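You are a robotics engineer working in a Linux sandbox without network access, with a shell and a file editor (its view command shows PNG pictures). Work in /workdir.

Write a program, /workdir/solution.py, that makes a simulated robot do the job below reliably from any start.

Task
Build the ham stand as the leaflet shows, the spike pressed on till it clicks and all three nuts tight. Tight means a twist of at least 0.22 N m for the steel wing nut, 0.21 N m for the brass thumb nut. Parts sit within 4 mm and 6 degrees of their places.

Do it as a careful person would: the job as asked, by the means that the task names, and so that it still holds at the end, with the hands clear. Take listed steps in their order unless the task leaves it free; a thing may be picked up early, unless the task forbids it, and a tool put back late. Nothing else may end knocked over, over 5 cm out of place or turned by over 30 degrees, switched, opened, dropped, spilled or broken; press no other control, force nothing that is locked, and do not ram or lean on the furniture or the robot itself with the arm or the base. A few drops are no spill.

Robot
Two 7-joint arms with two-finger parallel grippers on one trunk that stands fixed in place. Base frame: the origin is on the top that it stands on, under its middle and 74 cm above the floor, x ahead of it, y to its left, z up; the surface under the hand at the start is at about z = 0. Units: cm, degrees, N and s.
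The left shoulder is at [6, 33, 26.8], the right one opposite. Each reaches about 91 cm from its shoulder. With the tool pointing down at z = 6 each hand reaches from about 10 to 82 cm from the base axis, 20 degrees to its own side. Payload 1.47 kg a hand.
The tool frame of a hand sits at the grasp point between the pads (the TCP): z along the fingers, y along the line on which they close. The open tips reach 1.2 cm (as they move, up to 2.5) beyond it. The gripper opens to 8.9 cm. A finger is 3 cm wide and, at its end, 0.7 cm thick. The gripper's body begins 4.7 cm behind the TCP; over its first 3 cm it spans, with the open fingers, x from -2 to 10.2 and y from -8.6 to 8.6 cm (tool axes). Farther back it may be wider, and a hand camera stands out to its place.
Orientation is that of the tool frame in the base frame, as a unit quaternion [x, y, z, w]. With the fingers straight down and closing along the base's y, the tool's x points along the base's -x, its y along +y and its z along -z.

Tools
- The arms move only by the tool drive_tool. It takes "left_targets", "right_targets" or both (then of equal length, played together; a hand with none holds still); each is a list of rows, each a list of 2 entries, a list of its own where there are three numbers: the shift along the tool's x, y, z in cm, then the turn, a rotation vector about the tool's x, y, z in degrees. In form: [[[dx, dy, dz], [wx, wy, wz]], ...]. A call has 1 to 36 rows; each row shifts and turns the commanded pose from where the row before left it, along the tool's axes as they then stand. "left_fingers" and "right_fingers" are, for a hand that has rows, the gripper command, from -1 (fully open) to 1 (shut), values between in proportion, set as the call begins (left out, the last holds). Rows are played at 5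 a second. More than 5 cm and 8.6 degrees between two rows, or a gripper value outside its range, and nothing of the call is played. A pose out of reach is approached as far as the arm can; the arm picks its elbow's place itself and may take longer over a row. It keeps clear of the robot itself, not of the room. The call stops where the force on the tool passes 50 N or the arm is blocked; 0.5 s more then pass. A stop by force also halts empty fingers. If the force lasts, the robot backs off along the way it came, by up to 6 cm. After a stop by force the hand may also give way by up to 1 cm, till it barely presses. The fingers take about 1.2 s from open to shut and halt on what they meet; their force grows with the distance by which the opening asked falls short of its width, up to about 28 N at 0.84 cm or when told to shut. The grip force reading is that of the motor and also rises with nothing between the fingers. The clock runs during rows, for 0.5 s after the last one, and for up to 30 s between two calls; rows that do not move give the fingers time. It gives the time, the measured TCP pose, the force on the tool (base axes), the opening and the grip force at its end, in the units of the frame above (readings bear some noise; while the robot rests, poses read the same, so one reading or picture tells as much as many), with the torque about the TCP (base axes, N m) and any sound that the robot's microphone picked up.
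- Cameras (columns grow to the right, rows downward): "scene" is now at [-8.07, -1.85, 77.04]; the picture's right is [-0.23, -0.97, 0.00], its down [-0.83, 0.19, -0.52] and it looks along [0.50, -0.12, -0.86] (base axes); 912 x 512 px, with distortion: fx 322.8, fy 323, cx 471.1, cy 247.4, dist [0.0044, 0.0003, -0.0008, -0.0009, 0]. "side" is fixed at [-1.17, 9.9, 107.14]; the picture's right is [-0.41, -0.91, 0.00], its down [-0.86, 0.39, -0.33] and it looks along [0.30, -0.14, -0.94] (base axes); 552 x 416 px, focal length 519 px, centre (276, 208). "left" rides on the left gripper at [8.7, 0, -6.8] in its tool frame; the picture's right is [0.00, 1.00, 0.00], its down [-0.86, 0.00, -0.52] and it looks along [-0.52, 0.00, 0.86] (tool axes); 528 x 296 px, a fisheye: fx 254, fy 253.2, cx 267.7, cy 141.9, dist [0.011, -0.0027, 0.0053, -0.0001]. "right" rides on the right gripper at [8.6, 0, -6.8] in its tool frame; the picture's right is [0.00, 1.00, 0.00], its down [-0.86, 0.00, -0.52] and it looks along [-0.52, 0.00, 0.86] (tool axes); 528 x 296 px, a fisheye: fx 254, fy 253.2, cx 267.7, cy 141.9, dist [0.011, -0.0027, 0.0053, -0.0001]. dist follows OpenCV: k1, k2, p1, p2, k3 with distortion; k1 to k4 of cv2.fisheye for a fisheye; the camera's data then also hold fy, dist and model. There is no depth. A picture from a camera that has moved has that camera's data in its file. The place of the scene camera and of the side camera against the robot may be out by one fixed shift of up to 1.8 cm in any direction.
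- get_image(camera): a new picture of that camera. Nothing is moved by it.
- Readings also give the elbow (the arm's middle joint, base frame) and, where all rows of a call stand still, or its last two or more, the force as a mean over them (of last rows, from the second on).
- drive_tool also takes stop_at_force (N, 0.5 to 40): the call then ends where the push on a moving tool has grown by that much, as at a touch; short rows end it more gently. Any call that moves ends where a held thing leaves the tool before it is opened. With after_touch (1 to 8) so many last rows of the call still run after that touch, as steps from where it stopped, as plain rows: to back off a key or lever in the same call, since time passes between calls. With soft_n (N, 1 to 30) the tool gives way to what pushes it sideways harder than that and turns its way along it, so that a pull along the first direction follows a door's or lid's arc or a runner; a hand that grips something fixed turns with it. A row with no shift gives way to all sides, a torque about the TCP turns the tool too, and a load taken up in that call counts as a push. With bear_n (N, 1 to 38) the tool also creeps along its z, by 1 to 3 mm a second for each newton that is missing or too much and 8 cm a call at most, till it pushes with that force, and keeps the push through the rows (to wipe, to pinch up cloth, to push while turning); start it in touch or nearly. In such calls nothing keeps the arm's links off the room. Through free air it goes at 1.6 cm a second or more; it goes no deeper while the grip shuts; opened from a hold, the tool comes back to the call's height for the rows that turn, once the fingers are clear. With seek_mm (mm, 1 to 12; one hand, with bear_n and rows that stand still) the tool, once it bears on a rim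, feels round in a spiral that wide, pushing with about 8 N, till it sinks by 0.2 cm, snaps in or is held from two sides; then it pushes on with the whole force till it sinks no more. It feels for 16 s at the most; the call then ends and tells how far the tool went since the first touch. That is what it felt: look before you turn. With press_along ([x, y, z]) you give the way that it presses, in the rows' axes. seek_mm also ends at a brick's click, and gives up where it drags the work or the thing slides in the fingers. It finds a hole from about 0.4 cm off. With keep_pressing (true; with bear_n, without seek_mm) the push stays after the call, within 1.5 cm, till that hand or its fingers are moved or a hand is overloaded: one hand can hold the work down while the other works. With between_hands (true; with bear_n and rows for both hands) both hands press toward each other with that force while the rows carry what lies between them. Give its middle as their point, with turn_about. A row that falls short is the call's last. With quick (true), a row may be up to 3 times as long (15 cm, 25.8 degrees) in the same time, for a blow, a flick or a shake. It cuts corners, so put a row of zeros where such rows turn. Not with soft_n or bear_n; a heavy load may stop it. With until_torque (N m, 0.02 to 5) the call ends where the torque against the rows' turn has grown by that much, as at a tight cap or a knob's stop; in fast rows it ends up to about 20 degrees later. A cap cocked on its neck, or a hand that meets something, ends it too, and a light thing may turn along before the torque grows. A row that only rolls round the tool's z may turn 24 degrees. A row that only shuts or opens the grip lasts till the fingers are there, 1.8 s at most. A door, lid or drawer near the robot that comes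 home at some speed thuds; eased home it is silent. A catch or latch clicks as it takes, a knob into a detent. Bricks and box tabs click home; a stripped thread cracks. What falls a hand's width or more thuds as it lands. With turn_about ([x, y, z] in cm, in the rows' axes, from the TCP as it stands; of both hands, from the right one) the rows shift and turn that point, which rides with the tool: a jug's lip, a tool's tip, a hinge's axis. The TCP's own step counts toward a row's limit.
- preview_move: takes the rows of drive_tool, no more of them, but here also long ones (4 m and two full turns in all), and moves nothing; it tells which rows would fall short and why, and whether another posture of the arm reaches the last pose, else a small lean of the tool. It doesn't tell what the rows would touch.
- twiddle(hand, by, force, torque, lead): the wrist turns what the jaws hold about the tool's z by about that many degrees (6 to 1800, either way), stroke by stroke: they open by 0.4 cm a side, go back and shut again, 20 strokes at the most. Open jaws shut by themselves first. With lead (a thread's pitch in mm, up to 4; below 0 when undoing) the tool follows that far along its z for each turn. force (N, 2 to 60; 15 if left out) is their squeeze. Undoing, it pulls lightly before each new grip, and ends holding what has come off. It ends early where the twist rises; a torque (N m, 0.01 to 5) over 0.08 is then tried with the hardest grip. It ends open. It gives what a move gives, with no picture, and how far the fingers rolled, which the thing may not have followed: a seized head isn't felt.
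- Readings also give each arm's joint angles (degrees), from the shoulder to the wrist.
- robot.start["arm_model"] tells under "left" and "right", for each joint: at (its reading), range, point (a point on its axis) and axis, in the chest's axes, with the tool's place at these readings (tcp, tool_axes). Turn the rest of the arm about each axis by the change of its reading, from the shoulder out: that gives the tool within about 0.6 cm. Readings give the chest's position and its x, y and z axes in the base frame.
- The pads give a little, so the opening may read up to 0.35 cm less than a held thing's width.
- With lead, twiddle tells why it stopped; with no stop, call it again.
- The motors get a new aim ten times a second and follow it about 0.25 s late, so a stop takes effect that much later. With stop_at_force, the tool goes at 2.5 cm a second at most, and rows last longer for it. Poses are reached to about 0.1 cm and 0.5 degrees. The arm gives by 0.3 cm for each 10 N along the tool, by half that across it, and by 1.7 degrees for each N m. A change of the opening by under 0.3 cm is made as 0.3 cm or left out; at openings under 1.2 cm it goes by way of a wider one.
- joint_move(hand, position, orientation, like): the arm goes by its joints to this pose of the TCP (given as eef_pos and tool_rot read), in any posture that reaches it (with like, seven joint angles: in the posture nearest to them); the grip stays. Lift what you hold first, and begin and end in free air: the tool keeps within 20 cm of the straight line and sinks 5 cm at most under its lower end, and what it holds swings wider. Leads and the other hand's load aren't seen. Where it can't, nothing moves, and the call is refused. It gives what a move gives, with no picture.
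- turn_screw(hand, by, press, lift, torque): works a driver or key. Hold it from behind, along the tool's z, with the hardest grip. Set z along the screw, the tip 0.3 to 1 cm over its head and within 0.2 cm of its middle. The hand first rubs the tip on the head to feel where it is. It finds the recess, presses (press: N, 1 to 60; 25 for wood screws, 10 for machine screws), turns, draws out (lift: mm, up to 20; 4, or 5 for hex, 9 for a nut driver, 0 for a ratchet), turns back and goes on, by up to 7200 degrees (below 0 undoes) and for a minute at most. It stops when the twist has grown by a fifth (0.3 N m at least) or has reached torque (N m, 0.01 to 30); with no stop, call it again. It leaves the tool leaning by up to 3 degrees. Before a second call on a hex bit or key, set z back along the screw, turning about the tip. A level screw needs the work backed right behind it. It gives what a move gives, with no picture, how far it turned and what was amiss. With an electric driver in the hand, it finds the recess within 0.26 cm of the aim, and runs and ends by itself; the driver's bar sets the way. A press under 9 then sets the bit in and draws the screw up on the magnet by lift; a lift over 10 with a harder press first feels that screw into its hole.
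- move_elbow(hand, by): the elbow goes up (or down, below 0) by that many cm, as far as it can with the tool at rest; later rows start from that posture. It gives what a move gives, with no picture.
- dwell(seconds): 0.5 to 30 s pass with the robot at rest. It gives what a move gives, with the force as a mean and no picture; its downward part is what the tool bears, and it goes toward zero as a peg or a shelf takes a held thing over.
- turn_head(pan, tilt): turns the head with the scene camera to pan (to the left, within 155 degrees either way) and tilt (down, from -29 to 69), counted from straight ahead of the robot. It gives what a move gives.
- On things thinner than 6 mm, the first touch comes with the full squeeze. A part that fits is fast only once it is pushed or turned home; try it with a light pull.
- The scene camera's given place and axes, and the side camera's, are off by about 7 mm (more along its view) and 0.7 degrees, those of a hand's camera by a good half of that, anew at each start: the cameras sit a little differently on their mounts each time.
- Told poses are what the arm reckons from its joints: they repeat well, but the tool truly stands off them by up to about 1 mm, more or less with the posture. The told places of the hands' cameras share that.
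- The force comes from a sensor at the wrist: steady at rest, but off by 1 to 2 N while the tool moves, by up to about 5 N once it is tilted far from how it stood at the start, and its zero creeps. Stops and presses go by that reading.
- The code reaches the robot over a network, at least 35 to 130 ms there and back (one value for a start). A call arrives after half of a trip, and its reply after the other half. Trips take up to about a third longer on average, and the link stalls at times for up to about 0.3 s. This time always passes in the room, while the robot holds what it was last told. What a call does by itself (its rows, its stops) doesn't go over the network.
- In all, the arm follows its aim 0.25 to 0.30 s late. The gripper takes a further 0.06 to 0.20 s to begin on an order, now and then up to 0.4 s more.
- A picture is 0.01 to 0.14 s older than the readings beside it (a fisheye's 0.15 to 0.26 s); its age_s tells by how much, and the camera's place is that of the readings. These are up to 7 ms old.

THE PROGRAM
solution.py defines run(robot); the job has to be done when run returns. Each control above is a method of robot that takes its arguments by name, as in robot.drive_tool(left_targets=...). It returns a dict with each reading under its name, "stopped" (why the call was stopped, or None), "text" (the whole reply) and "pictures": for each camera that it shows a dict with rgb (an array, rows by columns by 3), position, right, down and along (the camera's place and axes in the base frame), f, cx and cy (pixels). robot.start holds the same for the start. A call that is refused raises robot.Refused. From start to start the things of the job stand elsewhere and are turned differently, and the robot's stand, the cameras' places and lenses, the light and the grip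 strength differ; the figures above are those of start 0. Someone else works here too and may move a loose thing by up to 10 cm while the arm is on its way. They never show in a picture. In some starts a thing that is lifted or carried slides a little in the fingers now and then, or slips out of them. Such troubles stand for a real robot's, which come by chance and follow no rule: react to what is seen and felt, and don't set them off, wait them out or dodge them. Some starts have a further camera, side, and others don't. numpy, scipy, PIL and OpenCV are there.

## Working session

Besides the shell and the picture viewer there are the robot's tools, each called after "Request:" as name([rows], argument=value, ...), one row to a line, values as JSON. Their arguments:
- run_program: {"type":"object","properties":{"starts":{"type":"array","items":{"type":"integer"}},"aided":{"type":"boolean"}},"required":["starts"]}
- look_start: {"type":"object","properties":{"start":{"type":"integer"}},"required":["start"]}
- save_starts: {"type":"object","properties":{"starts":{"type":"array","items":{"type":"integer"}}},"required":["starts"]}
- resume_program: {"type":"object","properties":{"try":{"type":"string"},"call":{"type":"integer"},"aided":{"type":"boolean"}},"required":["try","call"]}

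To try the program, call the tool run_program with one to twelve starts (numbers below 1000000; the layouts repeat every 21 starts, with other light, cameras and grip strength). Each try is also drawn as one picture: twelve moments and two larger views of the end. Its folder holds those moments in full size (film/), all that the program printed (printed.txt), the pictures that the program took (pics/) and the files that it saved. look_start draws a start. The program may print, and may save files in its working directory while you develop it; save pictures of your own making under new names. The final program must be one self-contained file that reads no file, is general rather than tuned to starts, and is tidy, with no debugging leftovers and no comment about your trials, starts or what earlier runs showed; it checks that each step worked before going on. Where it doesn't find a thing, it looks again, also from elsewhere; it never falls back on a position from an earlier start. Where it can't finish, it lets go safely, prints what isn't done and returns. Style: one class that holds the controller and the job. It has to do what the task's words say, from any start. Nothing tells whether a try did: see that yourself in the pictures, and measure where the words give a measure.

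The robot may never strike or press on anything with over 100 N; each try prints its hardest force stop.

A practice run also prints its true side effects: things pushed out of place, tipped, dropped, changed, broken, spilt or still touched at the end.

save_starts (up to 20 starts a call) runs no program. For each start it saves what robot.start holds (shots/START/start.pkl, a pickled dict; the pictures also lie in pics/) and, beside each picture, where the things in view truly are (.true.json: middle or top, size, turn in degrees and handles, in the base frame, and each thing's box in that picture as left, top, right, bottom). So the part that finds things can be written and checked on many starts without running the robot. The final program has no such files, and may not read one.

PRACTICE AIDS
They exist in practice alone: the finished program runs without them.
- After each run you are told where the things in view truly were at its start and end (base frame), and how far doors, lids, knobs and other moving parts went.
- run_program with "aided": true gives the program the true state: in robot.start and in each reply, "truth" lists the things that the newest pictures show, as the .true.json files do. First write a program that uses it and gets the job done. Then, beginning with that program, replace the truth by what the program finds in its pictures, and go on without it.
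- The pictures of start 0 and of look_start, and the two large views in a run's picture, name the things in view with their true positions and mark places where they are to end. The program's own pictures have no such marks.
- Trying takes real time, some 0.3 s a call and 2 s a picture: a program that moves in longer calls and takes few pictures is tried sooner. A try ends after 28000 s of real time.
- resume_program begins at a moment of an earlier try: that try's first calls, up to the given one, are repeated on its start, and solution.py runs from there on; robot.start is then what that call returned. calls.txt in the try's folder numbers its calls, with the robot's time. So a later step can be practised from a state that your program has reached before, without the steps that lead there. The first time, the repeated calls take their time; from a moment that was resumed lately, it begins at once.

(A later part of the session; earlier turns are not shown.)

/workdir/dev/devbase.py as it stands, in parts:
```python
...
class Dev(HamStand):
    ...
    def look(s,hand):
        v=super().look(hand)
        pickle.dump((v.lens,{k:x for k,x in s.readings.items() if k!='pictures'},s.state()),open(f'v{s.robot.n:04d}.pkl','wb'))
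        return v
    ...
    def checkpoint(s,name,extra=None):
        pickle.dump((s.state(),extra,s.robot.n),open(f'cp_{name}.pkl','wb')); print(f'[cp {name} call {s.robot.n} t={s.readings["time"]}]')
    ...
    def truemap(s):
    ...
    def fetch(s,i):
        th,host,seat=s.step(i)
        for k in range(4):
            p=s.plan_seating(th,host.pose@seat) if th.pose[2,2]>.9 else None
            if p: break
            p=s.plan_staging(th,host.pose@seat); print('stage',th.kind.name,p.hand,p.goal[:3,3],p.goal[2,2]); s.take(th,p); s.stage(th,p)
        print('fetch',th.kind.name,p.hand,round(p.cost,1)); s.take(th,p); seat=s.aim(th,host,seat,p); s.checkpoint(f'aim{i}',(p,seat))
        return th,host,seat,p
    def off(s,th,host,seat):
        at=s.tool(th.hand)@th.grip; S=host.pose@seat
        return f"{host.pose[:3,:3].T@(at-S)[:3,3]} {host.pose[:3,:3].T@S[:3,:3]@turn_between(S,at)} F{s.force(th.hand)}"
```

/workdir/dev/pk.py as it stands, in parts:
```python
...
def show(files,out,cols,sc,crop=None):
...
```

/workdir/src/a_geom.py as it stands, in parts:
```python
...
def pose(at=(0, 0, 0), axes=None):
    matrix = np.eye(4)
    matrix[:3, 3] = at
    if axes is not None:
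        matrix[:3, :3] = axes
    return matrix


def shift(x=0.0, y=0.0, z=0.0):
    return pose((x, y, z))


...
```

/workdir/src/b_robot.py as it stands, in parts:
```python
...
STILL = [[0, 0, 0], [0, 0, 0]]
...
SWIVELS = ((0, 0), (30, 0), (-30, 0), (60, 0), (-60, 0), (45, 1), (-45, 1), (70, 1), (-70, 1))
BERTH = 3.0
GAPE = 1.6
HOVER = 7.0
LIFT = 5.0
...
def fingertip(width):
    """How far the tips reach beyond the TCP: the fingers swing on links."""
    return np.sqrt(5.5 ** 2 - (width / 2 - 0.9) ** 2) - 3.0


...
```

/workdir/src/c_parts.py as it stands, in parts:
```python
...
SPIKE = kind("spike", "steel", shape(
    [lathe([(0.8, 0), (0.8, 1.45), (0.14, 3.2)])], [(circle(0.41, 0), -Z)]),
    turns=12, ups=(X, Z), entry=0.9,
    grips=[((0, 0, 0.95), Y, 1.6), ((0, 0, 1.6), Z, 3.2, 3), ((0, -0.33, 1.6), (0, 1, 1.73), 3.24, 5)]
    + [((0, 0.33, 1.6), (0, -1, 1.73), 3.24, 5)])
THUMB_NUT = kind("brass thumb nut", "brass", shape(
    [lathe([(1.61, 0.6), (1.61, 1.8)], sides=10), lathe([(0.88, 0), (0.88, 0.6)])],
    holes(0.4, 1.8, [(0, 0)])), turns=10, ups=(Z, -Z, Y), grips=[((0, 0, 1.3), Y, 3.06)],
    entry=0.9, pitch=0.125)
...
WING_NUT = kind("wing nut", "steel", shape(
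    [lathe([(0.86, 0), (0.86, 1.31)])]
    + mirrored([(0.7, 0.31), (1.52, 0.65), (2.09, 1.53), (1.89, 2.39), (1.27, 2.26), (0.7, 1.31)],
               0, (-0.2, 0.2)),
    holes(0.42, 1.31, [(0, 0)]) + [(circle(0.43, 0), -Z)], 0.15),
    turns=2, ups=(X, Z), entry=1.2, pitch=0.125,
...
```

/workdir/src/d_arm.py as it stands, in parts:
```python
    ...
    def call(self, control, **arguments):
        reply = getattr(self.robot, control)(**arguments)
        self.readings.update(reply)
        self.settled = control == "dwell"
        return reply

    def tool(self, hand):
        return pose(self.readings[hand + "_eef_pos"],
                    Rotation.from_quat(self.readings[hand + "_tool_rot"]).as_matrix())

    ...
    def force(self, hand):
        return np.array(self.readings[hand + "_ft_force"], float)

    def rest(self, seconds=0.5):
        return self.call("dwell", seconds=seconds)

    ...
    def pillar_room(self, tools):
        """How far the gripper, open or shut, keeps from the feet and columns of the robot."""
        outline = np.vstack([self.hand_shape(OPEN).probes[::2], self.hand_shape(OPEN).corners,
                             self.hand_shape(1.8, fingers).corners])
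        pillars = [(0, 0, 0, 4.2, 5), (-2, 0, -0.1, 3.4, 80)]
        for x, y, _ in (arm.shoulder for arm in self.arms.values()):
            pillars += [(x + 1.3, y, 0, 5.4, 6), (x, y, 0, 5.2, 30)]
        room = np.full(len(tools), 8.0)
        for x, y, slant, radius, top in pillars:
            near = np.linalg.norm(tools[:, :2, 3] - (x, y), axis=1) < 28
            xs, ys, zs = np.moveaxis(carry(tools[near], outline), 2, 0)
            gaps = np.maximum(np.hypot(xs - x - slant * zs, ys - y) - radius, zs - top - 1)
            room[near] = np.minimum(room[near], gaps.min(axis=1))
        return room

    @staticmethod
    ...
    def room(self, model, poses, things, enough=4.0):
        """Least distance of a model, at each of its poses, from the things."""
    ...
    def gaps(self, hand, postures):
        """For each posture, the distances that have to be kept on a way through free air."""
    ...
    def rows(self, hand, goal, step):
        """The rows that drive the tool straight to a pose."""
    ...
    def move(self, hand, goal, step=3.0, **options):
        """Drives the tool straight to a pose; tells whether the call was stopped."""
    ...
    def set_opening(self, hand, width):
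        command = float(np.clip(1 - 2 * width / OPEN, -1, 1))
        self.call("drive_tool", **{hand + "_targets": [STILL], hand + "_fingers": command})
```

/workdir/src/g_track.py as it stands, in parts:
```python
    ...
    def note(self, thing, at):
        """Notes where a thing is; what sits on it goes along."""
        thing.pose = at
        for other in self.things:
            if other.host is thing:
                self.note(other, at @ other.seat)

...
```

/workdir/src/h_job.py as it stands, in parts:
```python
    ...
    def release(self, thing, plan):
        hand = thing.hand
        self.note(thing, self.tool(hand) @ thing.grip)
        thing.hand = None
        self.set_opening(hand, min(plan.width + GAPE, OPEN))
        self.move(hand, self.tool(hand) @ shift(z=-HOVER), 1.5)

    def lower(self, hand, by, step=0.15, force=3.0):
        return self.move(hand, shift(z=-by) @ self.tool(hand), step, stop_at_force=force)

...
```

```bash
cd /workdir && cat src/g_track.py src/h_job.py dev/devbase.py dev/x1.py dev/mk.sh dev/off.py dev/lib.py dev/t2.py dev/t3.py dev/e4.py dev/par.sh dev/ov.py
```

```text
    # ------------------------------------------------------------- keeping track

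    def note(self, thing, at):
        """Notes where a thing is; what sits on it goes along."""
        thing.pose = at
        for other in self.things:
            if other.host is thing:
                self.note(other, at @ other.seat)

    def views_from(self, hand, tools, most):
        """Pictures from up to so many of the tool poses, of those that the hand can well reach."""
        tools, model = np.array(tools), self.hand_shape(self.width(hand))
        joints, costs = self.postures(hand, tools[:, None])
        clear = np.minimum(self.room(model, tools, self.obstacles()), self.height(model, tools))
        chosen = np.flatnonzero((costs < 3) & (clear > BERTH))[:most]
        views = []
        for posture in sorted(joints[chosen], key=lambda joints: joints[6] * np.sign(
                -self.joints(hand)[6])):
            try:
                self.travel(hand, posture)
            except RuntimeError:
                continue
            views.append(self.look(hand))
        return views

    def calibrate(self, hand, earlier):
        """Finds how the camera sits on its hand, from pictures of the board from all round."""
        board = self.board
        near = carry(inverse(board.pose), self.arms[hand].shoulder[None])[0, 0]
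        target = carry(board.pose, np.array([[np.clip(near / 3, -10, 10), 0, BOARD_TOP]]))[0]
        tools = [viewpoint(target, heading + 30 * k, lean, distance)
                 for k, (lean, distance) in enumerate([(10, 29), (31, 27), (45, 33), (25, 38)])
                 for heading in (0, 120, 240)]
        views = self.views_from(hand, tools, 6)
        known = (0.08, 0.08, 0.01, 0.05, 0.05, 0.2) if self.calibrated else (1, 1, 0.01, 0.05, 0.05, 2)
        for windows in ((14, 10, 7, 5, 3), (3, 2, 2, 1.5)):
            at, edges = self.fit(board, board.pose, views + earlier, known, windows, mount=True)
            if not self.calibrated:
                self.note(board, at)
        self.calibrated.add(hand)
        print("calibrated", hand, len(views), round(edges, 2), self.mounts[hand][:3, 3])
        return views

    def confirm(self, thing, view, spread):
        """Fits a thing to a picture near its noted pose; tells whether it is there."""
        at, edges = self.fit(thing, thing.pose, [view], spread, (8, 6, 4, 3, 2, 1.5))
        likeness, share = self.likeness(thing, at, view)
        print("  confirm", thing.kind.name, f"{edges:.2f} {likeness:.2f} {share:.2f}",
              (at - thing.pose)[:3, 3], turn_between(thing.pose, at))
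        self.note(thing, at)
        return True

    def regauge(self, thing, view):
        """Measures how a held thing sits between the fingers."""
        at, edges = self.fit(thing, view.tool @ thing.grip, [view], HELD, (6, 4, 3, 2, 1.5),
                             view.tool[:3, :3])
        likeness, share = self.likeness(thing, at, view)
        grip = inverse(view.tool) @ at
        print("  held", thing.kind.name, f"{edges:.2f} {likeness:.2f} {share:.2f}",
              (grip - thing.grip)[:3, 3], thing.grip[:3, :3] @ turn_between(thing.grip, grip))
        thing.grip = grip

    # ------------------------------------------------------------------ handling

    def take(self, thing, plan):
        """Grips and lifts a thing."""
        hand = plan.hand
        self.set_opening(hand, min(plan.width + GAPE, OPEN))
        self.travel(hand, plan.start)
        self.confirm(thing, self.look(hand), RESTING)
        poses = thing.pose @ thing.kind.symmetries
        thing.pose = min(poses, key=lambda at: gap_between(at @ plan.tool, self.tool(hand))[1])
        tool = thing.pose @ plan.tool
        self.move(hand, tool @ shift(z=-3))
        self.confirm(thing, self.look(hand), RESTING)
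        tool = thing.pose @ plan.tool
        if self.move(hand, tool, 0.5, stop_at_force=6):
            raise RuntimeError("stopped on the way down")
        self.set_opening(hand, plan.width - 0.3 if thing.kind is CUP else 0)
        print("  gripped", self.width(hand), plan.width, self.readings[hand + "_grip_force"], self.force(hand))
        thing.hand, thing.grip = hand, inverse(plan.tool)
        self.move(hand, shift(z=LIFT) @ self.tool(hand), 1.0)
        self.regauge(thing, self.look(hand))

    def release(self, thing, plan):
        hand = thing.hand
        self.note(thing, self.tool(hand) @ thing.grip)
        thing.hand = None
        self.set_opening(hand, min(plan.width + GAPE, OPEN))
        self.move(hand, self.tool(hand) @ shift(z=-HOVER), 1.5)

    def lower(self, hand, by, step=0.15, force=3.0):
        return self.move(hand, shift(z=-by) @ self.tool(hand), step, stop_at_force=force)

    def stage(self, thing, plan):
        hand = plan.hand
        self.travel(hand, plan.end)
        self.regauge(thing, self.look(hand))
        self.move(hand, shift(z=0.8) @ plan.goal @ inverse(thing.grip), 1.0)
        touched = self.lower(hand, 1.2, 0.08, 2)
        print("  set down", touched, self.height(thing.shape, self.tool(hand) @ thing.grip))
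        self.release(thing, plan)
        heading = np.degrees(np.arctan2(-thing.pose[0, 1], thing.pose[1, 1]))
        if plan.goal[2, 2] > 0.8:
            thing.pose = pose(thing.pose[:3, 3] * (1, 1, 0)) @ turn(Z, heading)
        self.confirm(thing, self.look(hand), RESTING)

    def aim(self, thing, host, seat, plan):
        """Brings a held thing just over the place where it enters its seat."""
        hand = plan.hand
        seat = seat @ inverse(host.pose @ seat) @ plan.goal
        self.travel(hand, plan.end)
        for gap in (1.0, 0.5):
            view = self.look(hand)
            self.confirm(host, view, STANDING if host is self.board else SEATED)
            self.regauge(thing, view)
            goal = shift(z=thing.kind.entry + gap) @ host.pose @ seat @ inverse(thing.grip)
            self.move(hand, goal, 0.5)
        print("  aimed", (self.tool(hand) - goal)[:3, 3], turn_between(goal, self.tool(hand)))
        return seat


import pickle,os
np.set_printoptions(precision=2, suppress=True, linewidth=170)
TN={'ham stand board':BOARD,'wooden upright':UPRIGHT,'dark brace':BRACE,'steel spacer':SPACER,'hoof saddle':SADDLE,'clamp bar':BAR,'red drip cup':CUP,'black cradle':CRADLE,'steel wing nut':WING_NUT,'brass thumb nut':THUMB_NUT,'blunt spike':SPIKE,'leaflet':LEAFLET}
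def truepose(t):
    k=TN[t['name']]; y=t['yaw']+(-90 if k is WING_NUT else 18 if k is THUMB_NUT else 0)
    return shift(*t['centre'][:2])@turn(Z,y+(180 if k in(SPIKE,WING_NUT) else 0))@k.rests[0]
class Counter:
    def __init__(s,robot): s.r=robot; s.n=0; s.start=robot.start; s.Refused=robot.Refused; s.log=open('log.txt','w'); s.truth=None
    def __getattr__(s,name):
        def f(**kw):
            s.n+=1
            try: r=getattr(s.r,name)(**kw)
            except s.Refused as e:
                s.log.write(f'{s.n} {name} REFUSED {e} {kw}\n'); s.log.flush(); raise
            if r.get('truth'): s.truth=r['truth']
            k={a:(f'{len(b)}x{np.round(b[0],2).tolist()}' if a.endswith('targets') else np.round(b,2).tolist() if isinstance(b,list) else b) for a,b in kw.items()}
            extra=[l for l in r['text'].split('\n') if not l.startswith(('left_','right_','chest','head','time'))] if name!='get_image' else ''
            h=kw.get('hand') or ('left' if 'left_targets' in kw else 'right' if 'right_targets' in kw else None)
            st=' '.join(str(r.get(h+x)) for x in('_eef_pos','_ft_force','_wrist_torque','_width')) if h else ''
            s.log.write(f"{s.n} t={r.get('time')} {name} {k} -> {st} {extra}\n"); s.log.flush()
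            return r
        return f
class Dev(HamStand):
    def __init__(s,robot):
        robot=Counter(robot)
        if 'arm_model' not in robot.start: robot.start=dict(robot.start,**{k:v for k,v in pickle.load(open('/workdir/runs/006_start0/start.pkl','rb')).items() if k=='arm_model'})
        super().__init__(robot)
    def look(s,hand):
        v=super().look(hand)
        pickle.dump((v.lens,{k:x for k,x in s.readings.items() if k!='pictures'},s.state()),open(f'v{s.robot.n:04d}.pkl','wb'))
        return v
    def state(s):
        ix=lambda t:None if t is None else [u is t for u in s.things].index(True)
        return dict(things=[dict(vars(t),kind=None,shape=None,host=ix(t.host)) for t in s.things],mounts=s.mounts,calibrated=s.calibrated,table=s.table,arms=s.arms)
    def restore(s,st):
        for t,d in zip(s.things,st['things']):
            vars(t).update({k:v for k,v in d.items() if k not in('kind','shape')}); t.host=None if d['host'] is None else s.things[d['host']]
        s.mounts,s.calibrated,s.table,s.arms=st['mounts'],st['calibrated'],st['table'],st['arms']
    def checkpoint(s,name,extra=None):
        pickle.dump((s.state(),extra,s.robot.n),open(f'cp_{name}.pkl','wb')); print(f'[cp {name} call {s.robot.n} t={s.readings["time"]}]')
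    def resume(s,d,name):
        st,extra,s.robot.n=pickle.load(open(f'/workdir/runs/{d}/cp_{name}.pkl','rb')); s.restore(st); return extra
    def truemap(s):
        for t in s.robot.start['truth']:
            if t['name'] in TN:
                k=TN[t['name']]; next(u for u in s.things if u.kind is k and u.pose is None).pose=truepose(t)
        print('unknown',[t.kind.name for t in s.things if t.pose is None])
        s.table=Record(pose=shift(33,-5),half=np.array([40,60]))
        for h in HANDS: s.move(h,shift(z=max(0,36-s.tool(h)[2,3]))@s.tool(h))
        for h in sorted(HANDS,key=lambda h:np.linalg.norm(s.arms[h].shoulder-s.board.pose[:3,3])): s.calibrate(h,[])
        s.checkpoint('cal')
    def step(s,i):
        kind,hk,seat=STEPS[i]
        return next(t for t in s.things if t.kind is kind and t.host is None),next(t for t in s.things if t.kind is hk),seat
    def fetch(s,i):
        th,host,seat=s.step(i)
        for k in range(4):
            p=s.plan_seating(th,host.pose@seat) if th.pose[2,2]>.9 else None
            if p: break
            p=s.plan_staging(th,host.pose@seat); print('stage',th.kind.name,p.hand,p.goal[:3,3],p.goal[2,2]); s.take(th,p); s.stage(th,p)
        print('fetch',th.kind.name,p.hand,round(p.cost,1)); s.take(th,p); seat=s.aim(th,host,seat,p); s.checkpoint(f'aim{i}',(p,seat))
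        return th,host,seat,p
    def off(s,th,host,seat):
        at=s.tool(th.hand)@th.grip; S=host.pose@seat
        return f"{host.pose[:3,:3].T@(at-S)[:3,3]} {host.pose[:3,:3].T@S[:3,:3]@turn_between(S,at)} F{s.force(th.hand)}"
def show(r): return [l for l in r['text'].split('\n') if not l.startswith(('left','right','chest','head'))]
def run(robot):
    j=Dev(robot); j.resume('013_start4','done1')
    th,host,seat,p=j.fetch(2); h=p.hand
    st=j.lower(h,th.kind.entry+.9); j.rest(); print(' lowered',st,j.off(th,host,seat)); j.look(h); j.checkpoint('low2',(p,seat))
    for k in range(3):
        r=j.call('twiddle',hand=h,by=720,lead=1.25,torque=0.3); print(j.off(th,host,seat),show(r)); j.look(h)
cd /workdir; cat src/a_geom.py src/b_robot.py src/c_parts.py src/c2_pictures.py src/c3_head.py src/d_arm.py src/e_vision.py src/f_plan.py src/g_track.py src/h_job.py $( [ -f src/i_main.py ] && echo src/i_main.py ) ${1:+dev/devbase.py dev/$1} > solution.py; python3 -c "import ast;ast.parse(open('solution.py').read())"
# offline harness: the class on recorded pictures
import sys,pickle,glob,time,os
def source(extra=()):
    return ''.join(open('/workdir/'+f).read() for f in ['src/a_geom.py','src/b_robot.py','src/c_parts.py','src/c2_pictures.py','src/c3_head.py','src/d_arm.py','src/e_vision.py','src/f_plan.py',*extra])
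exec(source())
exec(open('/workdir/dev/lib.py').read().split('\n',2)[2])
class Fake:
    def get_image(s,camera): return {'pictures':{camera:s.p}}
def offline(d):
    r=Fake(); r.start=pickle.load(open(d+'/start.pkl','rb')); return HamStand(r)
def replay(j,f):
    p,rd,_=pickle.load(open(f,'rb')); j.robot.p=p; j.readings.update(rd); j.settled=True
    return j.look('left' if np.linalg.norm(np.array(rd['left_eef_pos'])-p['position'])<np.linalg.norm(np.array(rd['right_eef_pos'])-p['position']) else 'right')
def new(kind,at=None): return Record(kind=kind,shape=kind.shape,pose=at,hand=None,grip=None,host=None,seat=None)
def err(kind,A,B):
    m=kind.shape.middle[None]; a=min(gap_between(A,B@s)[1] for s in kind.symmetries)
    if kind is SPIKE: a=np.degrees(np.arccos(np.clip(A[:3,2]@B[:3,2],-1,1)))
    return np.linalg.norm(carry(A,m)-carry(B,m)),a

def truemap(j,tr):
    for t in tr:
        k=TN[t['name']]; next(u for u in j.things if u.kind is k and u.pose is None).pose=truepose(t)
import sys,pickle,glob,time
for f in ('a_geom','b_robot','c_parts'): exec(open(f'/workdir/src/{f}.py').read())
np.set_printoptions(precision=2, suppress=True, linewidth=170)
TN={'ham stand board':BOARD,'wooden upright':UPRIGHT,'dark brace':BRACE,'steel spacer':SPACER,'hoof saddle':SADDLE,'clamp bar':BAR,'red drip cup':CUP,'black cradle':CRADLE,'steel wing nut':WING_NUT,'brass thumb nut':THUMB_NUT,'blunt spike':SPIKE,'leaflet':LEAFLET}
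def truepose(t):
    k=TN[t['name']]; y=t['yaw']+(-90 if k is WING_NUT else 18 if k is THUMB_NUT else 0)
    return shift(*t['centre'][:2])@turn(Z,y+(180 if k in(SPIKE,WING_NUT) else 0))@k.rests[0]
def survey_dir(n): return glob.glob(f'/workdir/runs/00[678]_start{n}')[0]
def survey_truth(n):
    d=survey_dir(n); T=list(pickle.load(open(d+'/start.pkl','rb'))['truth'])
    for f in glob.glob(d+'/sv_*.pkl'):
        for t in pickle.load(open(f,'rb'))[2]:
            if t['name'] in TN and not any(u['name']==t['name'] and u['centre']==t['centre'] for u in T): T.append(t)
    return [t for t in T if t['name'] in TN]
from off import *
cv2.setNumThreads(1)
REST=(2,2,.05,.2,.2,20)
def run(n):
    d=survey_dir(n); j=offline(d); tr=survey_truth(n); t0=time.time()
    V=[replay(j,f) for f in sorted(glob.glob(d+'/sv_*.pkl'))]
    j.find_table(V); out=[]
    for group in ([BOARD],[LEAFLET],[UPRIGHT],[CUP],[THUMB_NUT],[CRADLE],[SADDLE,BRACE,BRACE],[BAR],[WING_NUT,WING_NUT,SPIKE,SPACER,SPACER]):
        S=[(s,k,T) for k in {id(k):k for k in group}.values() for s,T in j.sightings(new(k),V,k.rests[:1])]
        S.sort(key=lambda x:-x[0]); todo=list(group); taken=[]
        for s,k,T in S:
            m=carry(T,k.shape.middle[None])[0]
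            if not any(k is u for u in todo) or any(np.linalg.norm(m-o)<2.2 for o in taken): continue
            todo.pop([u is k for u in todo].index(True)); taken.append(m); th=new(k,T); j.things.append(th)
            if k is BOARD:
                for h in HANDS:
                    th.pose,f=j.fit(th,th.pose,[v for v in V if v.hand==h],(.7,.7,.01,.05,.05,2),(8,6,4,3,2,2),mount=True)
                j.calibrated=set(HANDS)
                for v in V: v.shades=[]
            e=min(err(k,th.pose,truepose(t)) for t in tr if TN[t['name']] is k)
            rival=max([s2 for s2,k2,T2 in S if k2 is k and min(err(k,T2,truepose(t))[0] for t in tr if TN[t['name']] is k)>2.5],default=0)
            out.append(f"{k.name[:3]} {s*100:.0f}/{rival*100:.0f}"+(f" !!{e[0]:.1f},{e[1]:.0f}" if e[0]>.8 or (e[1]>14 and k not in(SPACER,THUMB_NUT)) else ''))
        out+=['MISSING '+k.name for k in todo]
    print(n,f'{time.time()-t0:.0f}s',j.table.half.round(),' '.join(out),flush=True)
for n in sys.argv[1:]: run(int(n))
from off import *
import re
def lean(T): return np.degrees(np.arccos(np.clip(-T[2,2],-1,1)))
def run(n):
    j=offline(survey_dir(n)); truemap(j,survey_truth(n)); out=[]; t00=time.time()
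    j.find_table([replay(j,f) for f in sorted(glob.glob(survey_dir(n)+'/sv_*.pkl'))])
    for kind,hk,seat in STEPS:
        host=next(t for t in j.things if t.kind is hk); th=next(t for t in j.things if t.kind is kind and t.host is None)
        S=host.pose@seat; o=kind.name[:3]+':'
        for k in range(3):
            t0=time.time(); p=j.plan_seating(th,S) if th.pose[2,2]>.9 else None
            if p:
                o+=f"{p.hand[0].upper()}{p.cost:.1f}"+(f"/{lean(p.goal@p.tool):.0f}°" if lean(p.goal@p.tool)>1 else ''); break
            p=j.plan_staging(th,S)
            if not p: o+='!!NONE'; break
            o+=f"{p.hand[0]}{p.cost:.1f}w{p.width}/{lean(p.goal@p.tool):.0f}°>"
            th.pose=p.goal if p.goal[2,2]<.5 else pose(p.goal[:3,3]*(1,1,0))@turn(Z,np.degrees(np.arctan2(-p.goal[0,1],p.goal[1,1])))
        else: o+='!!LOOP'
        if '!!' in o or o.count('>')>(1 if kind in (SPIKE,WING_NUT) else 0) or p.cost>6 or any(float(x)>12 for x in re.findall(r'[lr](\d+\.\d)',o)): out.append(o)
        th.pose=S; th.host=host
    print(n,f'{time.time()-t00:.0f}s',' '.join(out),flush=True)
for n in sys.argv[1:]: run(int(n))
    def snap(self,cam,name):
        if not self.settled: self.rest()
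        r=self.robot.get_image(camera=cam); p=r['pictures'][cam]
        pickle.dump((p,{k:v for k,v in self.readings.items() if k!='pictures'},r.get('truth')),open(name+'.pkl','wb'))
    def goto(self,hand,T,name=None):
        q,c=self.postures(hand,[[T]])
        if not np.isfinite(c[0]): print('unreachable',name); return False
        try: self.travel(hand,q[0])
        except Setback as e: print(name,e); return False
        pass
        if name: self.snap(hand,name)
        return True
import pickle
np.set_printoptions(precision=3, suppress=True, linewidth=160)
def eyepose(eye,heading,tilt):
    """camera side towards heading; tilt = how far the view leans outwards from straight down"""
    R=turn(Z,heading+180)@turn(Y,EYE_TILT+tilt)@DOWN
    return pose(eye)@R@pose(-EYE)
def run(robot):
    j=HamStand(robot)
    pickle.dump({k:v for k,v in robot.start.items() if k!='pictures'},open('start.pkl','wb'))
    for h in HANDS:
        T=j.tool(h); j.move(h,shift(z=max(0,40-T[2,3]))@T)
    for h in HANDS:
        s=1 if h=='left' else -1; b=j.arms[h].shoulder*(1,1,0)
        for k,(az,r,tilt) in enumerate([(-62,34,-12),(-22,58,0),(0,34,-12),(22,58,0),(62,34,-12)]):
            d=turn(Z,az*s)[:3,0]
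            j.goto(h,eyepose(b+d*r+Z*46,az*s,tilt),f'sv_{h}{k}')
export OMP_NUM_THREADS=1 OPENBLAS_NUM_THREADS=1; cd /workdir/dev
(python3 $1 0 1 2 3 4 5 6 7 8 9 10 > ../tmp/a.txt 2>&1 & python3 $1 11 12 13 14 15 16 17 18 19 20 > ../tmp/b.txt 2>&1; wait); cat ../tmp/a.txt ../tmp/b.txt
# ov.py out cols scale crop(y0,y1,x0,x1 in the turned picture)|- draw(0/1) run n1 n2 ...
from off import *
def load(d,n):
    p,rd,st=pickle.load(open(f'{d}/v{int(n):04d}.pkl','rb'))
    j=offline('/workdir/runs/006_start0')
    for t,x in zip(j.things,st['things']):
        vars(t).update({k:v for k,v in x.items() if k not in('kind','shape')}); t.host=None if x['host'] is None else j.things[x['host']]
    j.mounts,j.calibrated,j.table,j.arms=st['mounts'],st['calibrated'],st['table'],st['arms']
    j.robot.p=p; j.readings.update(rd); j.settled=True
    return j,j.look(min(HANDS,key=lambda h:np.linalg.norm(np.array(rd[h+'_eef_pos'])-p['position'])))
def draw(j,v,sc,things=None,on=True):
    im=cv2.resize(np.ascontiguousarray(v.lens['rgb'][...,::-1]),None,fx=sc,fy=sc,interpolation=cv2.INTER_CUBIC)
    for t in (things or j.things) if on else ():
        if t.pose is None: continue
        at=j.tool(t.hand)@t.grip if t.hand else t.pose
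        c=j.open_edges(v,t,at)
        for u in j.project(v,carry(at,t.shape.points[c])) if len(c) else (): cv2.circle(im,tuple(((u+.5)*sc-.5).round().astype(int)),0 if sc<2.5 else 1,(0,0,255) if t.hand else (0,255,0),-1)
    return np.ascontiguousarray(im[::-1,::-1])
def sheet(ims,cols,out):
    while len(ims)%cols: ims.append(np.zeros_like(ims[0]))
    cv2.imwrite(out,np.vstack([np.hstack(ims[i:i+cols]) for i in range(0,len(ims),cols)]))
if __name__=='__main__':
    out,cols,sc,crop,on,d=sys.argv[1:7]; sc=float(sc); ims=[]
    d=glob.glob(f'/workdir/runs/{d}*')[0]
    for n in sys.argv[7:]:
        j,v=load(d,n); im=draw(j,v,sc,on=on=='1')
        if crop!='-': y0,y1,x0,x1=[int(a*sc) for a in eval(crop)]; im=np.ascontiguousarray(im[y0:y1,x0:x1])
        cv2.putText(im,n,(5,20),0,0.6,(0,255,255),2); ims.append(im)
    sheet(ims,int(cols),'/workdir/tmp/'+out)
```

View /workdir/start0/pics/000_scene.png

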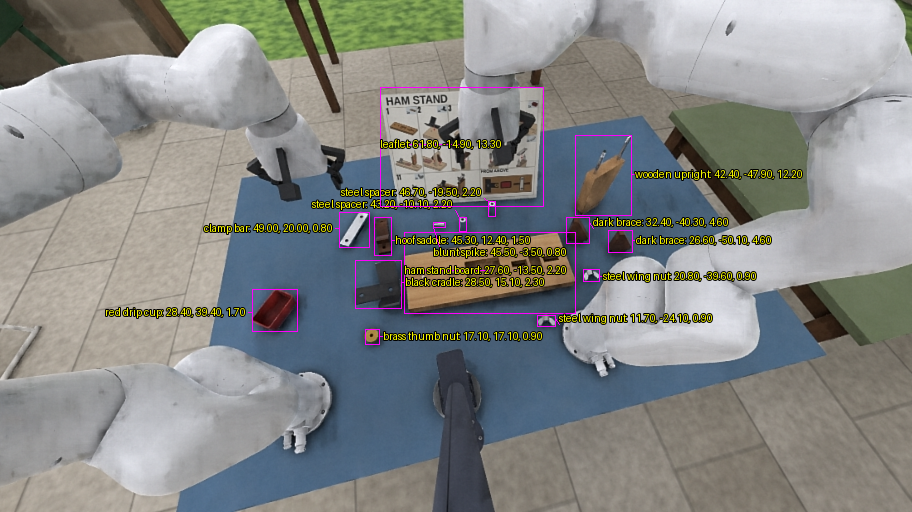

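```bash
cd /workdir && ls tmp runs && tail -n 30 runs/018*/log.txt | cut -c1-420
```

```text
runs:
003_start0
004_start0
005_start0
006_start0
006_start8
007_start1
007_start10
007_start11
007_start2
007_start3
007_start4
007_start5
007_start6
007_start7
007_start9
008_start12
008_start13
008_start14
008_start15
008_start16
008_start17
008_start18
008_start19
008_start20
009_start0
009_start4
010_start7
011_start7
012_start4
013_start4
014_start4
015_start4
016_start4
017_start4
018_start4

tmp:
a.png
a.txt
b.png
b.txt
c.png
cal0.pkl
cal1.pkl
cal7.pkl
guard.pkl
left.png
m.png
m0.jpg
m12.jpg
m18.jpg
m2.png
m6.jpg
right.png
145 t=None get_image {'camera': 'right'} ->  
146 t=192.8 drive_tool {'right_targets': '2x[[0.01, -0.0, 2.01], [-0.12, -0.05, -0.16]]'} -> [16.07, 25.72, 6.12] [0.1, -0.2, 0.1] [0.03, 0.0, -0.01] 4.63 ["right joints allow a turn about the tool's z of: [10.0, 0.0]"]
147 t=193.8 dwell {'seconds': 0.5} ->  []
148 t=None get_image {'camera': 'right'} ->  
149 t=195.3 drive_tool {'right_targets': '6x[[0.0, -0.0, 0.5], [0.06, -0.03, 0.05]]', 'stop_at_force': 6} -> [16.08, 25.68, 4.53] [0.3, -0.2, 0.3] [0.02, 0.05, -0.01] 4.63 ["right hand out of reach, approached as far as the arm can: row 4 (row 4: the arm would meet the robot's body; short by 0.4 cm and 0.0 degrees)", "right joints allow a turn about the tool's z of: [0.0, -10.0]"]
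150 t=197.1 drive_tool {'right_targets': '1x[[0, 0, 0], [0, 0, 0]]', 'right_fingers': 1.0} -> [16.11, 25.7, 4.53] [0.3, -0.3, 0.1] [0.04, 0.04, -0.01] 0.0 ["right joints allow a turn about the tool's z of: [10.0, -10.0]"]
151 t=198.9 drive_tool {'right_targets': '6x[[-0.0, -0.0, -0.83], [0.0, 0.0, 0.0]]'} -> [16.1, 25.69, 9.47] [-0.1, -0.2, 0.5] [0.01, -0.03, -0.01] 0.0 ["right joints allow a turn about the tool's z of: [20.0, -10.0]"]
152 t=200.0 dwell {'seconds': 0.5} ->  []
153 t=None get_image {'camera': 'right'} ->  
154 t=201.7 joint_move {'hand': 'left', 'position': [37.58, 62.41, 35.73], 'orientation': [0.92, -0.37, -0.11, 0.04], 'like': [50.0, 10.0, -95.0, 95.0, 0.0, 95.0, -89.3]} -> [37.5, 62.44, 35.7] [0.7, -0.6, -0.4] [0.1, 0.12, 0.0] 3.17 []
155 t=203.4 joint_move {'hand': 'right', 'position': [14.11, 13.84, 37.99], 'orientation': [0.7, 0.71, -0.0, -0.0], 'like': [77.1, 0.4, 3.1, 91.5, -0.0, 88.1, -10.8]} -> [14.19, 13.81, 38.04] [0.3, 0.0, 0.1] [-0.01, 0.06, -0.02] 0.0 []
156 t=205.1 joint_move {'hand': 'right', 'position': [25.95, 10.6, 10.02], 'orientation': [0.97, 0.26, -0.0, 0.0], 'like': [65.43, 12.05, 0.0, 124.75, 0.02, 43.21, 35.08]} -> [25.94, 10.56, 10.01] [0.3, -0.4, -0.2] [0.05, 0.05, -0.01] 0.0 []
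157 t=206.2 dwell {'seconds': 0.5} ->  []
158 t=None get_image {'camera': 'right'} ->  
159 t=207.7 drive_tool {'right_targets': '4x[[-0.05, 0.01, 0.38], [-0.01, 0.0, -0.03]]'} -> [25.75, 10.5, 8.48] [0.0, 0.0, 0.1] [-0.01, -0.01, 0.0] 0.0 ["right joints allow a turn about the tool's z of: [150.0, -220.0]"]
160 t=208.8 dwell {'seconds': 0.5} ->  []
161 t=None get_image {'camera': 'right'} ->  
162 t=209.7 drive_tool {'right_targets': '1x[[0.1, 0.01, 0.48], [-0.03, -0.02, -0.11]]'} -> [25.86, 10.52, 8.06] [-0.2, 0.0, 0.3] [-0.01, -0.03, -0.01] 0.0 ["right joints allow a turn about the tool's z of: [150.0, -220.0]"]
163 t=212.5 drive_tool {'right_targets': '13x[[0.0, -0.0, 0.14], [0.0, 0.0, 0.0]]', 'stop_at_force': 3.0} -> [25.89, 10.56, 6.83] [0.1, 0.0, 0.4] [-0.01, 0.01, 0.0] 0.0 ["right joints allow a turn about the tool's z of: [180.0, -250.0]", "stopped in row 11 (right hand): the force on the tool changed by as much as was asked; the commanded pose now lies on the row's line, as far along as the tool got"]
164 t=213.6 dwell {'seconds': 0.5} ->  []
165 t=None get_image {'camera': 'right'} ->  
166 t=215.8 twiddle {'hand': 'right', 'by': 720, 'lead': 1.25, 'torque': 0.3} -> [25.89, 10.55, 6.83] [-0.1, 0.0, 0.1] [-0.01, -0.01, -0.01] 0.0 ['fingers rolled: 0.0', 'strokes: 0', 'stopped: the jaws are shut, and hold nothing']
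167 t=216.8 dwell {'seconds': 0.5} ->  []
168 t=None get_image {'camera': 'right'} ->  
169 t=219.0 twiddle {'hand': 'right', 'by': 720, 'lead': 1.25, 'torque': 0.3} -> [25.89, 10.55, 6.83] [-0.1, 0.0, 0.3] [-0.02, -0.01, -0.01] 0.0 ['fingers rolled: 0.0', 'strokes: 0', 'stopped: the jaws are shut, and hold nothing']
170 t=220.1 dwell {'seconds': 0.5} ->  []
171 t=None get_image {'camera': 'right'} ->  
172 t=222.4 twiddle {'hand': 'right', 'by': 720, 'lead': 1.25, 'torque': 0.3} -> [25.89, 10.55, 6.83] [0.1, 0.2, 0.2] [-0.04, 0.01, -0.01] 0.0 ['fingers rolled: 0.0', 'strokes: 0', 'stopped: the jaws are shut, and hold nothing']
173 t=223.4 dwell {'seconds': 0.5} ->  []
174 t=None get_image {'camera': 'right'} ->  
```

```bash
cd /workdir && python3 - <<'E'
import re
s=open('src/d_arm.py').read()
s=s.replace("""            gaps = np.maximum(np.hypot(xs - x - slant * zs, ys - y) - radius, zs - top - 1)
            room[near] = np.minimum(room[near], gaps.min(axis=1))
        return room
""","""            gaps = np.maximum(np.hypot(xs - x - slant * zs, ys - y) - radius, zs - top - 1)
            room[near] = np.minimum(room[near], gaps.min(axis=1) - GUARD)
        return room
""")
open('src/d_arm.py','w').write(s)
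s=open('src/b_robot.py').read()
s=s.replace("BERTH = 3.0\n","BERTH = 3.0\nGUARD = 0.95\n")
open('src/b_robot.py','w').write(s)
E
time bash dev/par.sh t3.py
```

```text
0 27s win:r6.1w4.18/15°>r7.5w4.18/70°>R1.1 win:r13.0w2.39/45°>r7.9w4.18/25°>R0.7
1 35s bra:l1.9w3.06/15°>L2.1 win:r14.3w2.39/25°>l8.9w4.18/55°>R0.7
2 18s 
3 47s spa:R7.0/35° win:r14.6w3.64/45°>r7.5w4.18/70°>R0.7
4 22s bra:l6.1w3.06/25°>L1.9
5 23s bra:r3.8w3.06/15°>R3.7 win:l12.1w4.18/65°>R2.4 win:r15.4w4.18/60°>R0.7
6 23s bra:R6.6/35° win:r9.1w4.18/55°>R6.9
7 23s 
8 29s bra:l3.2w3.06/20°>L0.3 bra:L14.5/30°
9 18s 
10 66s dri:R7.1/25° bra:L7.8/10° spa:R6.4/45°
11 26s spi:l9.2w3.2/0°>l8.1w1.6/65°>L2.3 sad:r3.0w3.4/0°>R0.7 win:l14.9w4.18/25°>R1.2 win:r16.4w4.18/70°>R0.7
12 32s 
13 17s 
14 21s dri:R8.0/30°
15 26s 
16 20s win:r8.8w4.18/35°>r7.7w4.18/70°>R0.9
17 33s 
18 16s 
19 29s bra:r4.1w3.06/25°>L0.3 bra:R6.8/45° win:r17.7w4.18/65°>R1.5
20 19s 
real	5m32.880s
user	9m25.927s
sys	0m1.559s
```

```bash
cd /workdir && bash dev/mk.sh x1.py && cat runs/013_start4/calls.txt | tail -5
```

```text
134 173.2 s drive_tool
135 174.4 s dwell
136 174.5 s get_image
137 177.7 s drive_tool
138 179.8 s joint_move
```

Request:
resume_program(try="013_start4", call=136, aided=true)

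```text
start 4: the program ran to its end; ended at 418 s after 62 calls; force stops 0; side effects: none; picture: runs/019_start4/film.png
truly, at the start (base frame, cm): ham stand board middle [26.0, 1.4, 2.2], turned -90.0 degrees; wooden upright middle [43.5, -28.7, 12.2], turned -5.0 degrees; dark brace middle [28.5, -31.0, 4.6], turned -129.0 degrees; steel spacer middle [48.2, -20.3, 2.2], turned -51.0 degrees; dark brace middle [31.6, -38.6, 4.6], turned -108.0 degrees; steel spacer middle [40.1, 1.1, 2.2], turned -3.0 degrees; hoof saddle middle [44.0, 11.6, 1.5], turned 11.0 degrees; clamp bar middle [44.5, 46.5, 0.8], turned -57.0 degrees; red drip cup middle [49.4, 28.4, 1.7], turned -169.0 degrees; black cradle middle [32.8, 32.0, 2.3], turned 95.0 degrees; steel wing nut middle [40.2, -10.0, 0.9], turned -148.0 degrees; steel wing nut middle [14.4, 1.9, 0.9], turned 59.0 degrees; brass thumb nut middle [16.1, 25.7, 0.9], turned 1.0 degrees; blunt spike middle [28.8, 45.7, 0.8], turned -130.0 degrees; leaflet middle [63.4, -3.1, 13.3], turned -88.0 degrees
truly, at the end (base frame, cm): ham stand board middle [26.0, 1.3, 2.2], turned -90.0 degrees; wooden upright middle [43.5, -28.7, 12.2], turned -5.0 degrees; dark brace middle [28.5, -31.0, 4.6], turned -129.0 degrees; steel spacer middle [48.2, -20.3, 2.2], turned -51.0 degrees; dark brace middle [31.6, -38.6, 4.6], turned -108.0 degrees; steel spacer middle [40.1, 1.1, 2.2], turned -3.0 degrees; hoof saddle middle [44.0, 11.6, 1.5], turned 11.0 degrees; clamp bar middle [44.5, 46.5, 0.8], turned -57.0 degrees; red drip cup middle [49.4, 28.4, 1.7], turned -169.0 degrees; black cradle middle [25.9, 14.6, 5.4], turned -90.0 degrees; steel wing nut middle [40.2, -10.0, 0.9], turned -148.0 degrees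; steel wing nut middle [14.4, 1.9, 0.9], turned 59.0 degrees; brass thumb nut middle [25.9, 10.5, 4.4], turned -83.0 degrees; blunt spike middle [25.9, 17.8, 5.1], turned 152.0 degrees; leaflet middle [63.4, -3.1, 13.3], turned -88.0 degrees
stage brass thumb nut right [46. -4.  0.] 1.0
  confirm brass thumb nut 0.96 0.75 0.89 [-0.12  0.1  -0.01] [-0.03 -0.02  0.03]
  confirm brass thumb nut 0.92 0.75 0.04 [-0.03 -0.01 -0.  ] [0.   0.   0.51]
  gripped 3.17 3.06 27.7 [-0.2 -1.1  2.9]
  held brass thumb nut 0.98 0.76 0.98 [ 0.11 -0.    0.02] [-0.01  0.75 -0.  ]
  held brass thumb nut 0.94 0.80 0.96 [0.05 0.06 0.02] [ 0.    0.24 -0.08]
  set down True 0.017100807535997842
  confirm brass thumb nut 0.96 0.79 1.00 [-0.   -0.11  0.01] [-0.01 -0.06  4.05]
fetch brass thumb nut right 0.3
  confirm brass thumb nut 0.95 0.71 1.00 [-0.09  0.15 -0.02] [ 0.01 -0.   -0.23]
  confirm brass thumb nut 0.97 0.76 1.00 [ 0.    0.03 -0.01] [ 0.   -0.02  0.14]
  gripped 3.17 3.06 27.8 [0.2 0.  0.4]
  held brass thumb nut 1.00 0.79 0.98 [-0.04  0.01 -0.03] [-0.    0.05  0.01]
  confirm board 0.99 0.95 0.58 [ 0.01 -0.06  0.02] [-0.01 -0.14  0.04]
  held brass thumb nut 0.99 0.75 0.96 [0.02 0.03 0.01] [0.03 0.1  0.01]
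  confirm board 1.00 0.95 0.56 [ 0.03 -0.01  0.01] [-0.03 -0.04  0.01]
  held brass thumb nut 1.00 0.81 0.97 [ 0.02  0.03 -0.02] [ 0.02  0.1  -0.01]
  aimed [ 0.04 -0.07 -0.04] [-0.06 -0.03  0.12]
[cp aim2 call 186 t=251.4]
 lowered True [ 0.02 -0.02  0.76] [ 0.08  0.07 -0.12] F[ 0.5  0.7 -2.7]
[cp low2 call 189 t=254.3]
[ 0.05 -0.09  0.56] [-0.7   0.34 -0.23] F[-0.1  0.1  0.4] ['time: 306.2', 'fingers rolled: 720.0', 'strokes: 6']
[ 0.01 -0.01  0.36] [-1.12  0.58 -0.12] F[0.3 0.  0.3] ['time: 361.0', 'fingers rolled: 720.0', 'strokes: 6']
[ 0.04 -0.05  0.06] [-1.15  0.69 -0.37] F[0.2 0.  0.1] ['time: 417.0', 'fingers rolled: 720.0', 'strokes: 6']
```

```bash
cd /workdir && tail -n 8 runs/019_start4/calls.txt; ls -la --time-style=full-iso runs/019_start4/*.pkl | awk '{print $7,$9}' | sort | sed -n '1p;$p'; grep twiddle runs/019_start4/log.txt | cut -c1-300; ls -la --time-style=full-iso runs/019_start4/v01[89]*.pkl | awk '{print $7,$9}'
```

```text
191 307.3 s dwell
192 307.4 s get_image
193 361.0 s twiddle
194 362.1 s dwell
195 362.2 s get_image
196 417.0 s twiddle
197 418.1 s dwell
198 418.1 s get_image
08:20:58.927210497 runs/019_start4/v0145.pkl
08:25:15.525195130 runs/019_start4/v0198.pkl
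190 t=306.2 twiddle {'hand': 'right', 'by': 720, 'lead': 1.25, 'torque': 0.3} -> [25.89, 10.55, 6.74] [-0.1, 0.1, 0.4] [-0.03, -0.03, -0.02] 4.72 ['fingers rolled: 720.0', 'strokes: 6']
193 t=361.0 twiddle {'hand': 'right', 'by': 720, 'lead': 1.25, 'torque': 0.3} -> [25.99, 10.57, 6.54] [0.3, 0.0, 0.3] [0.0, 0.04, -0.02] 4.68 ['fingers rolled: 720.0', 'strokes: 6']
196 t=417.0 twiddle {'hand': 'right', 'by': 720, 'lead': 1.25, 'torque': 0.3} -> [25.95, 10.54, 6.24] [0.2, 0.0, 0.1] [0.0, 0.01, -0.02] 4.49 ['fingers rolled: 720.0', 'strokes: 6']
08:21:50.958615613 runs/019_start4/v0182.pkl
08:21:54.621456673 runs/019_start4/v0185.pkl
08:22:00.357075155 runs/019_start4/v0189.pkl
08:22:59.775679495 runs/019_start4/v0192.pkl
08:24:07.169393199 runs/019_start4/v0195.pkl
08:25:15.525195130 runs/019_start4/v0198.pkl
```

```bash
cd /workdir && for d in runs/007_* ; do echo $d $(ls -la --time-style=full-iso $d/*.pkl | awk '{print substr($7,1,8)}' | sort | sed -n '1p;$p') $(tail -n1 $d/calls.txt); done; nproc
```

```text
runs/007_start1 02:37:35 02:38:28 43 50.3 s get_image
runs/007_start10 02:37:50 02:38:37 40 45.1 s get_image
runs/007_start11 02:38:09 02:39:02 43 51.3 s get_image
runs/007_start2 02:37:35 02:38:26 40 47.1 s get_image
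runs/007_start3 02:38:10 02:39:06 43 53.9 s get_image
runs/007_start4 02:37:54 02:38:46 44 49.5 s get_image
runs/007_start5 02:37:54 02:38:40 37 42.5 s get_image
runs/007_start6 02:37:50 02:38:40 40 46.5 s get_image
runs/007_start7 02:37:35 02:38:32 44 54.6 s get_image
runs/007_start9 02:37:35 02:38:24 39 45.8 s get_image
2
```

```bash
cd /workdir && cat > dev/x1.py <<'E'
def run(robot):
    n=int(os.getcwd().split('start')[-1])
    j=Dev(robot); j.truemap()
    steps=[0,1,2] if n in (2,12) else range(3,13)
    for i in steps:
        th,host,seat,p=j.fetch(i); h=p.hand; k=th.kind
        st=j.lower(h,k.entry+.9); j.rest(); print(' lowered',st,j.off(th,host,seat)); j.look(h); j.checkpoint(f'low{i}',(p,seat))
        height=lambda:(j.tool(h)@th.grip-host.pose@seat)[2,3]
        if height()>(k.entry-.1 if k.pitch else .4):
            r=j.call('drive_tool',**{h+'_targets':[STILL]*2},bear_n=10,seek_mm=3,press_along=(j.tool(h)[:3,:3].T@-Z).tolist()); print(' seek',j.off(th,host,seat),show(r)); j.look(h)
        if k is THUMB_NUT:
            r=j.call('twiddle',hand=h,by=1800,lead=1.25,torque=0.3); print(j.off(th,host,seat),show(r)); j.look(h)
            r=j.call('twiddle',hand=h,by=1800,lead=1.25,torque=0.3); print(j.off(th,host,seat),show(r)); j.look(h)
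        if k is WING_NUT:
            j.checkpoint(f'on{i}',(p,seat))
        j.release(th,p); th.host,th.seat=host,seat; j.look(h)
        if k is SPIKE:
            j.set_opening(h,0); T=j.tool(h); top=(th.pose@shift(z=3.2))[:3,3]
            G=pose(top+.6*Z,T[:3,:3])@shift(z=-fingertip(0)); j.move(h,G); j.look(h)
            print(' touch',j.lower(h,1.0,.08,3),(j.tool(h)@shift(z=fingertip(0)))[:3,3]-top)
            r=j.call('drive_tool',**{h+'_targets':j.rows(h,shift(z=-2)@j.tool(h),.06)},stop_at_force=38); print(' press',(j.tool(h)@shift(z=fingertip(0)))[:3,3]-top,j.force(h),show(r)); j.look(h)
            j.move(h,j.tool(h)@shift(z=-6))
        j.note(th,host.pose@seat); j.checkpoint(f'done{i}')
E
sed -i 's/^        print("  confirm", thing.kind.name, f"{edges:.2f} {likeness:.2f} {share:.2f}",/        self.debug("  confirm", thing.kind.name, f"{edges:.2f} {likeness:.2f} {share:.2f}",/; s/^        print("  held"/        self.debug("  held"/' src/g_track.py
python3 - <<'E'
s=open('/workdir/dev/devbase.py').read()
s=s.replace("    def look(s,hand):","    def debug(s,*a): s.robot.log.write('   # '+' '.join(map(str,a))+'\\n'); s.robot.log.flush()\n    def look(s,hand):")
open('/workdir/dev/devbase.py','w').write(s)
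s=open('/workdir/src/h_job.py').read()
s=s.replace('print(','self.debug(')
open('/workdir/src/h_job.py','w').write(s)
E
sed -i "s/; print(f'\[cp {name} call {s.robot.n} t={s.readings\[\"time\"\]}\]')/; s.debug(f'[cp {name} call {s.robot.n}]')/" dev/devbase.py; grep -n "cp " dev/devbase.py; bash dev/mk.sh x1.py
```

```text
43:        pickle.dump((s.state(),extra,s.robot.n),open(f'cp_{name}.pkl','wb')); s.debug(f'[cp {name} call {s.robot.n}]')
```

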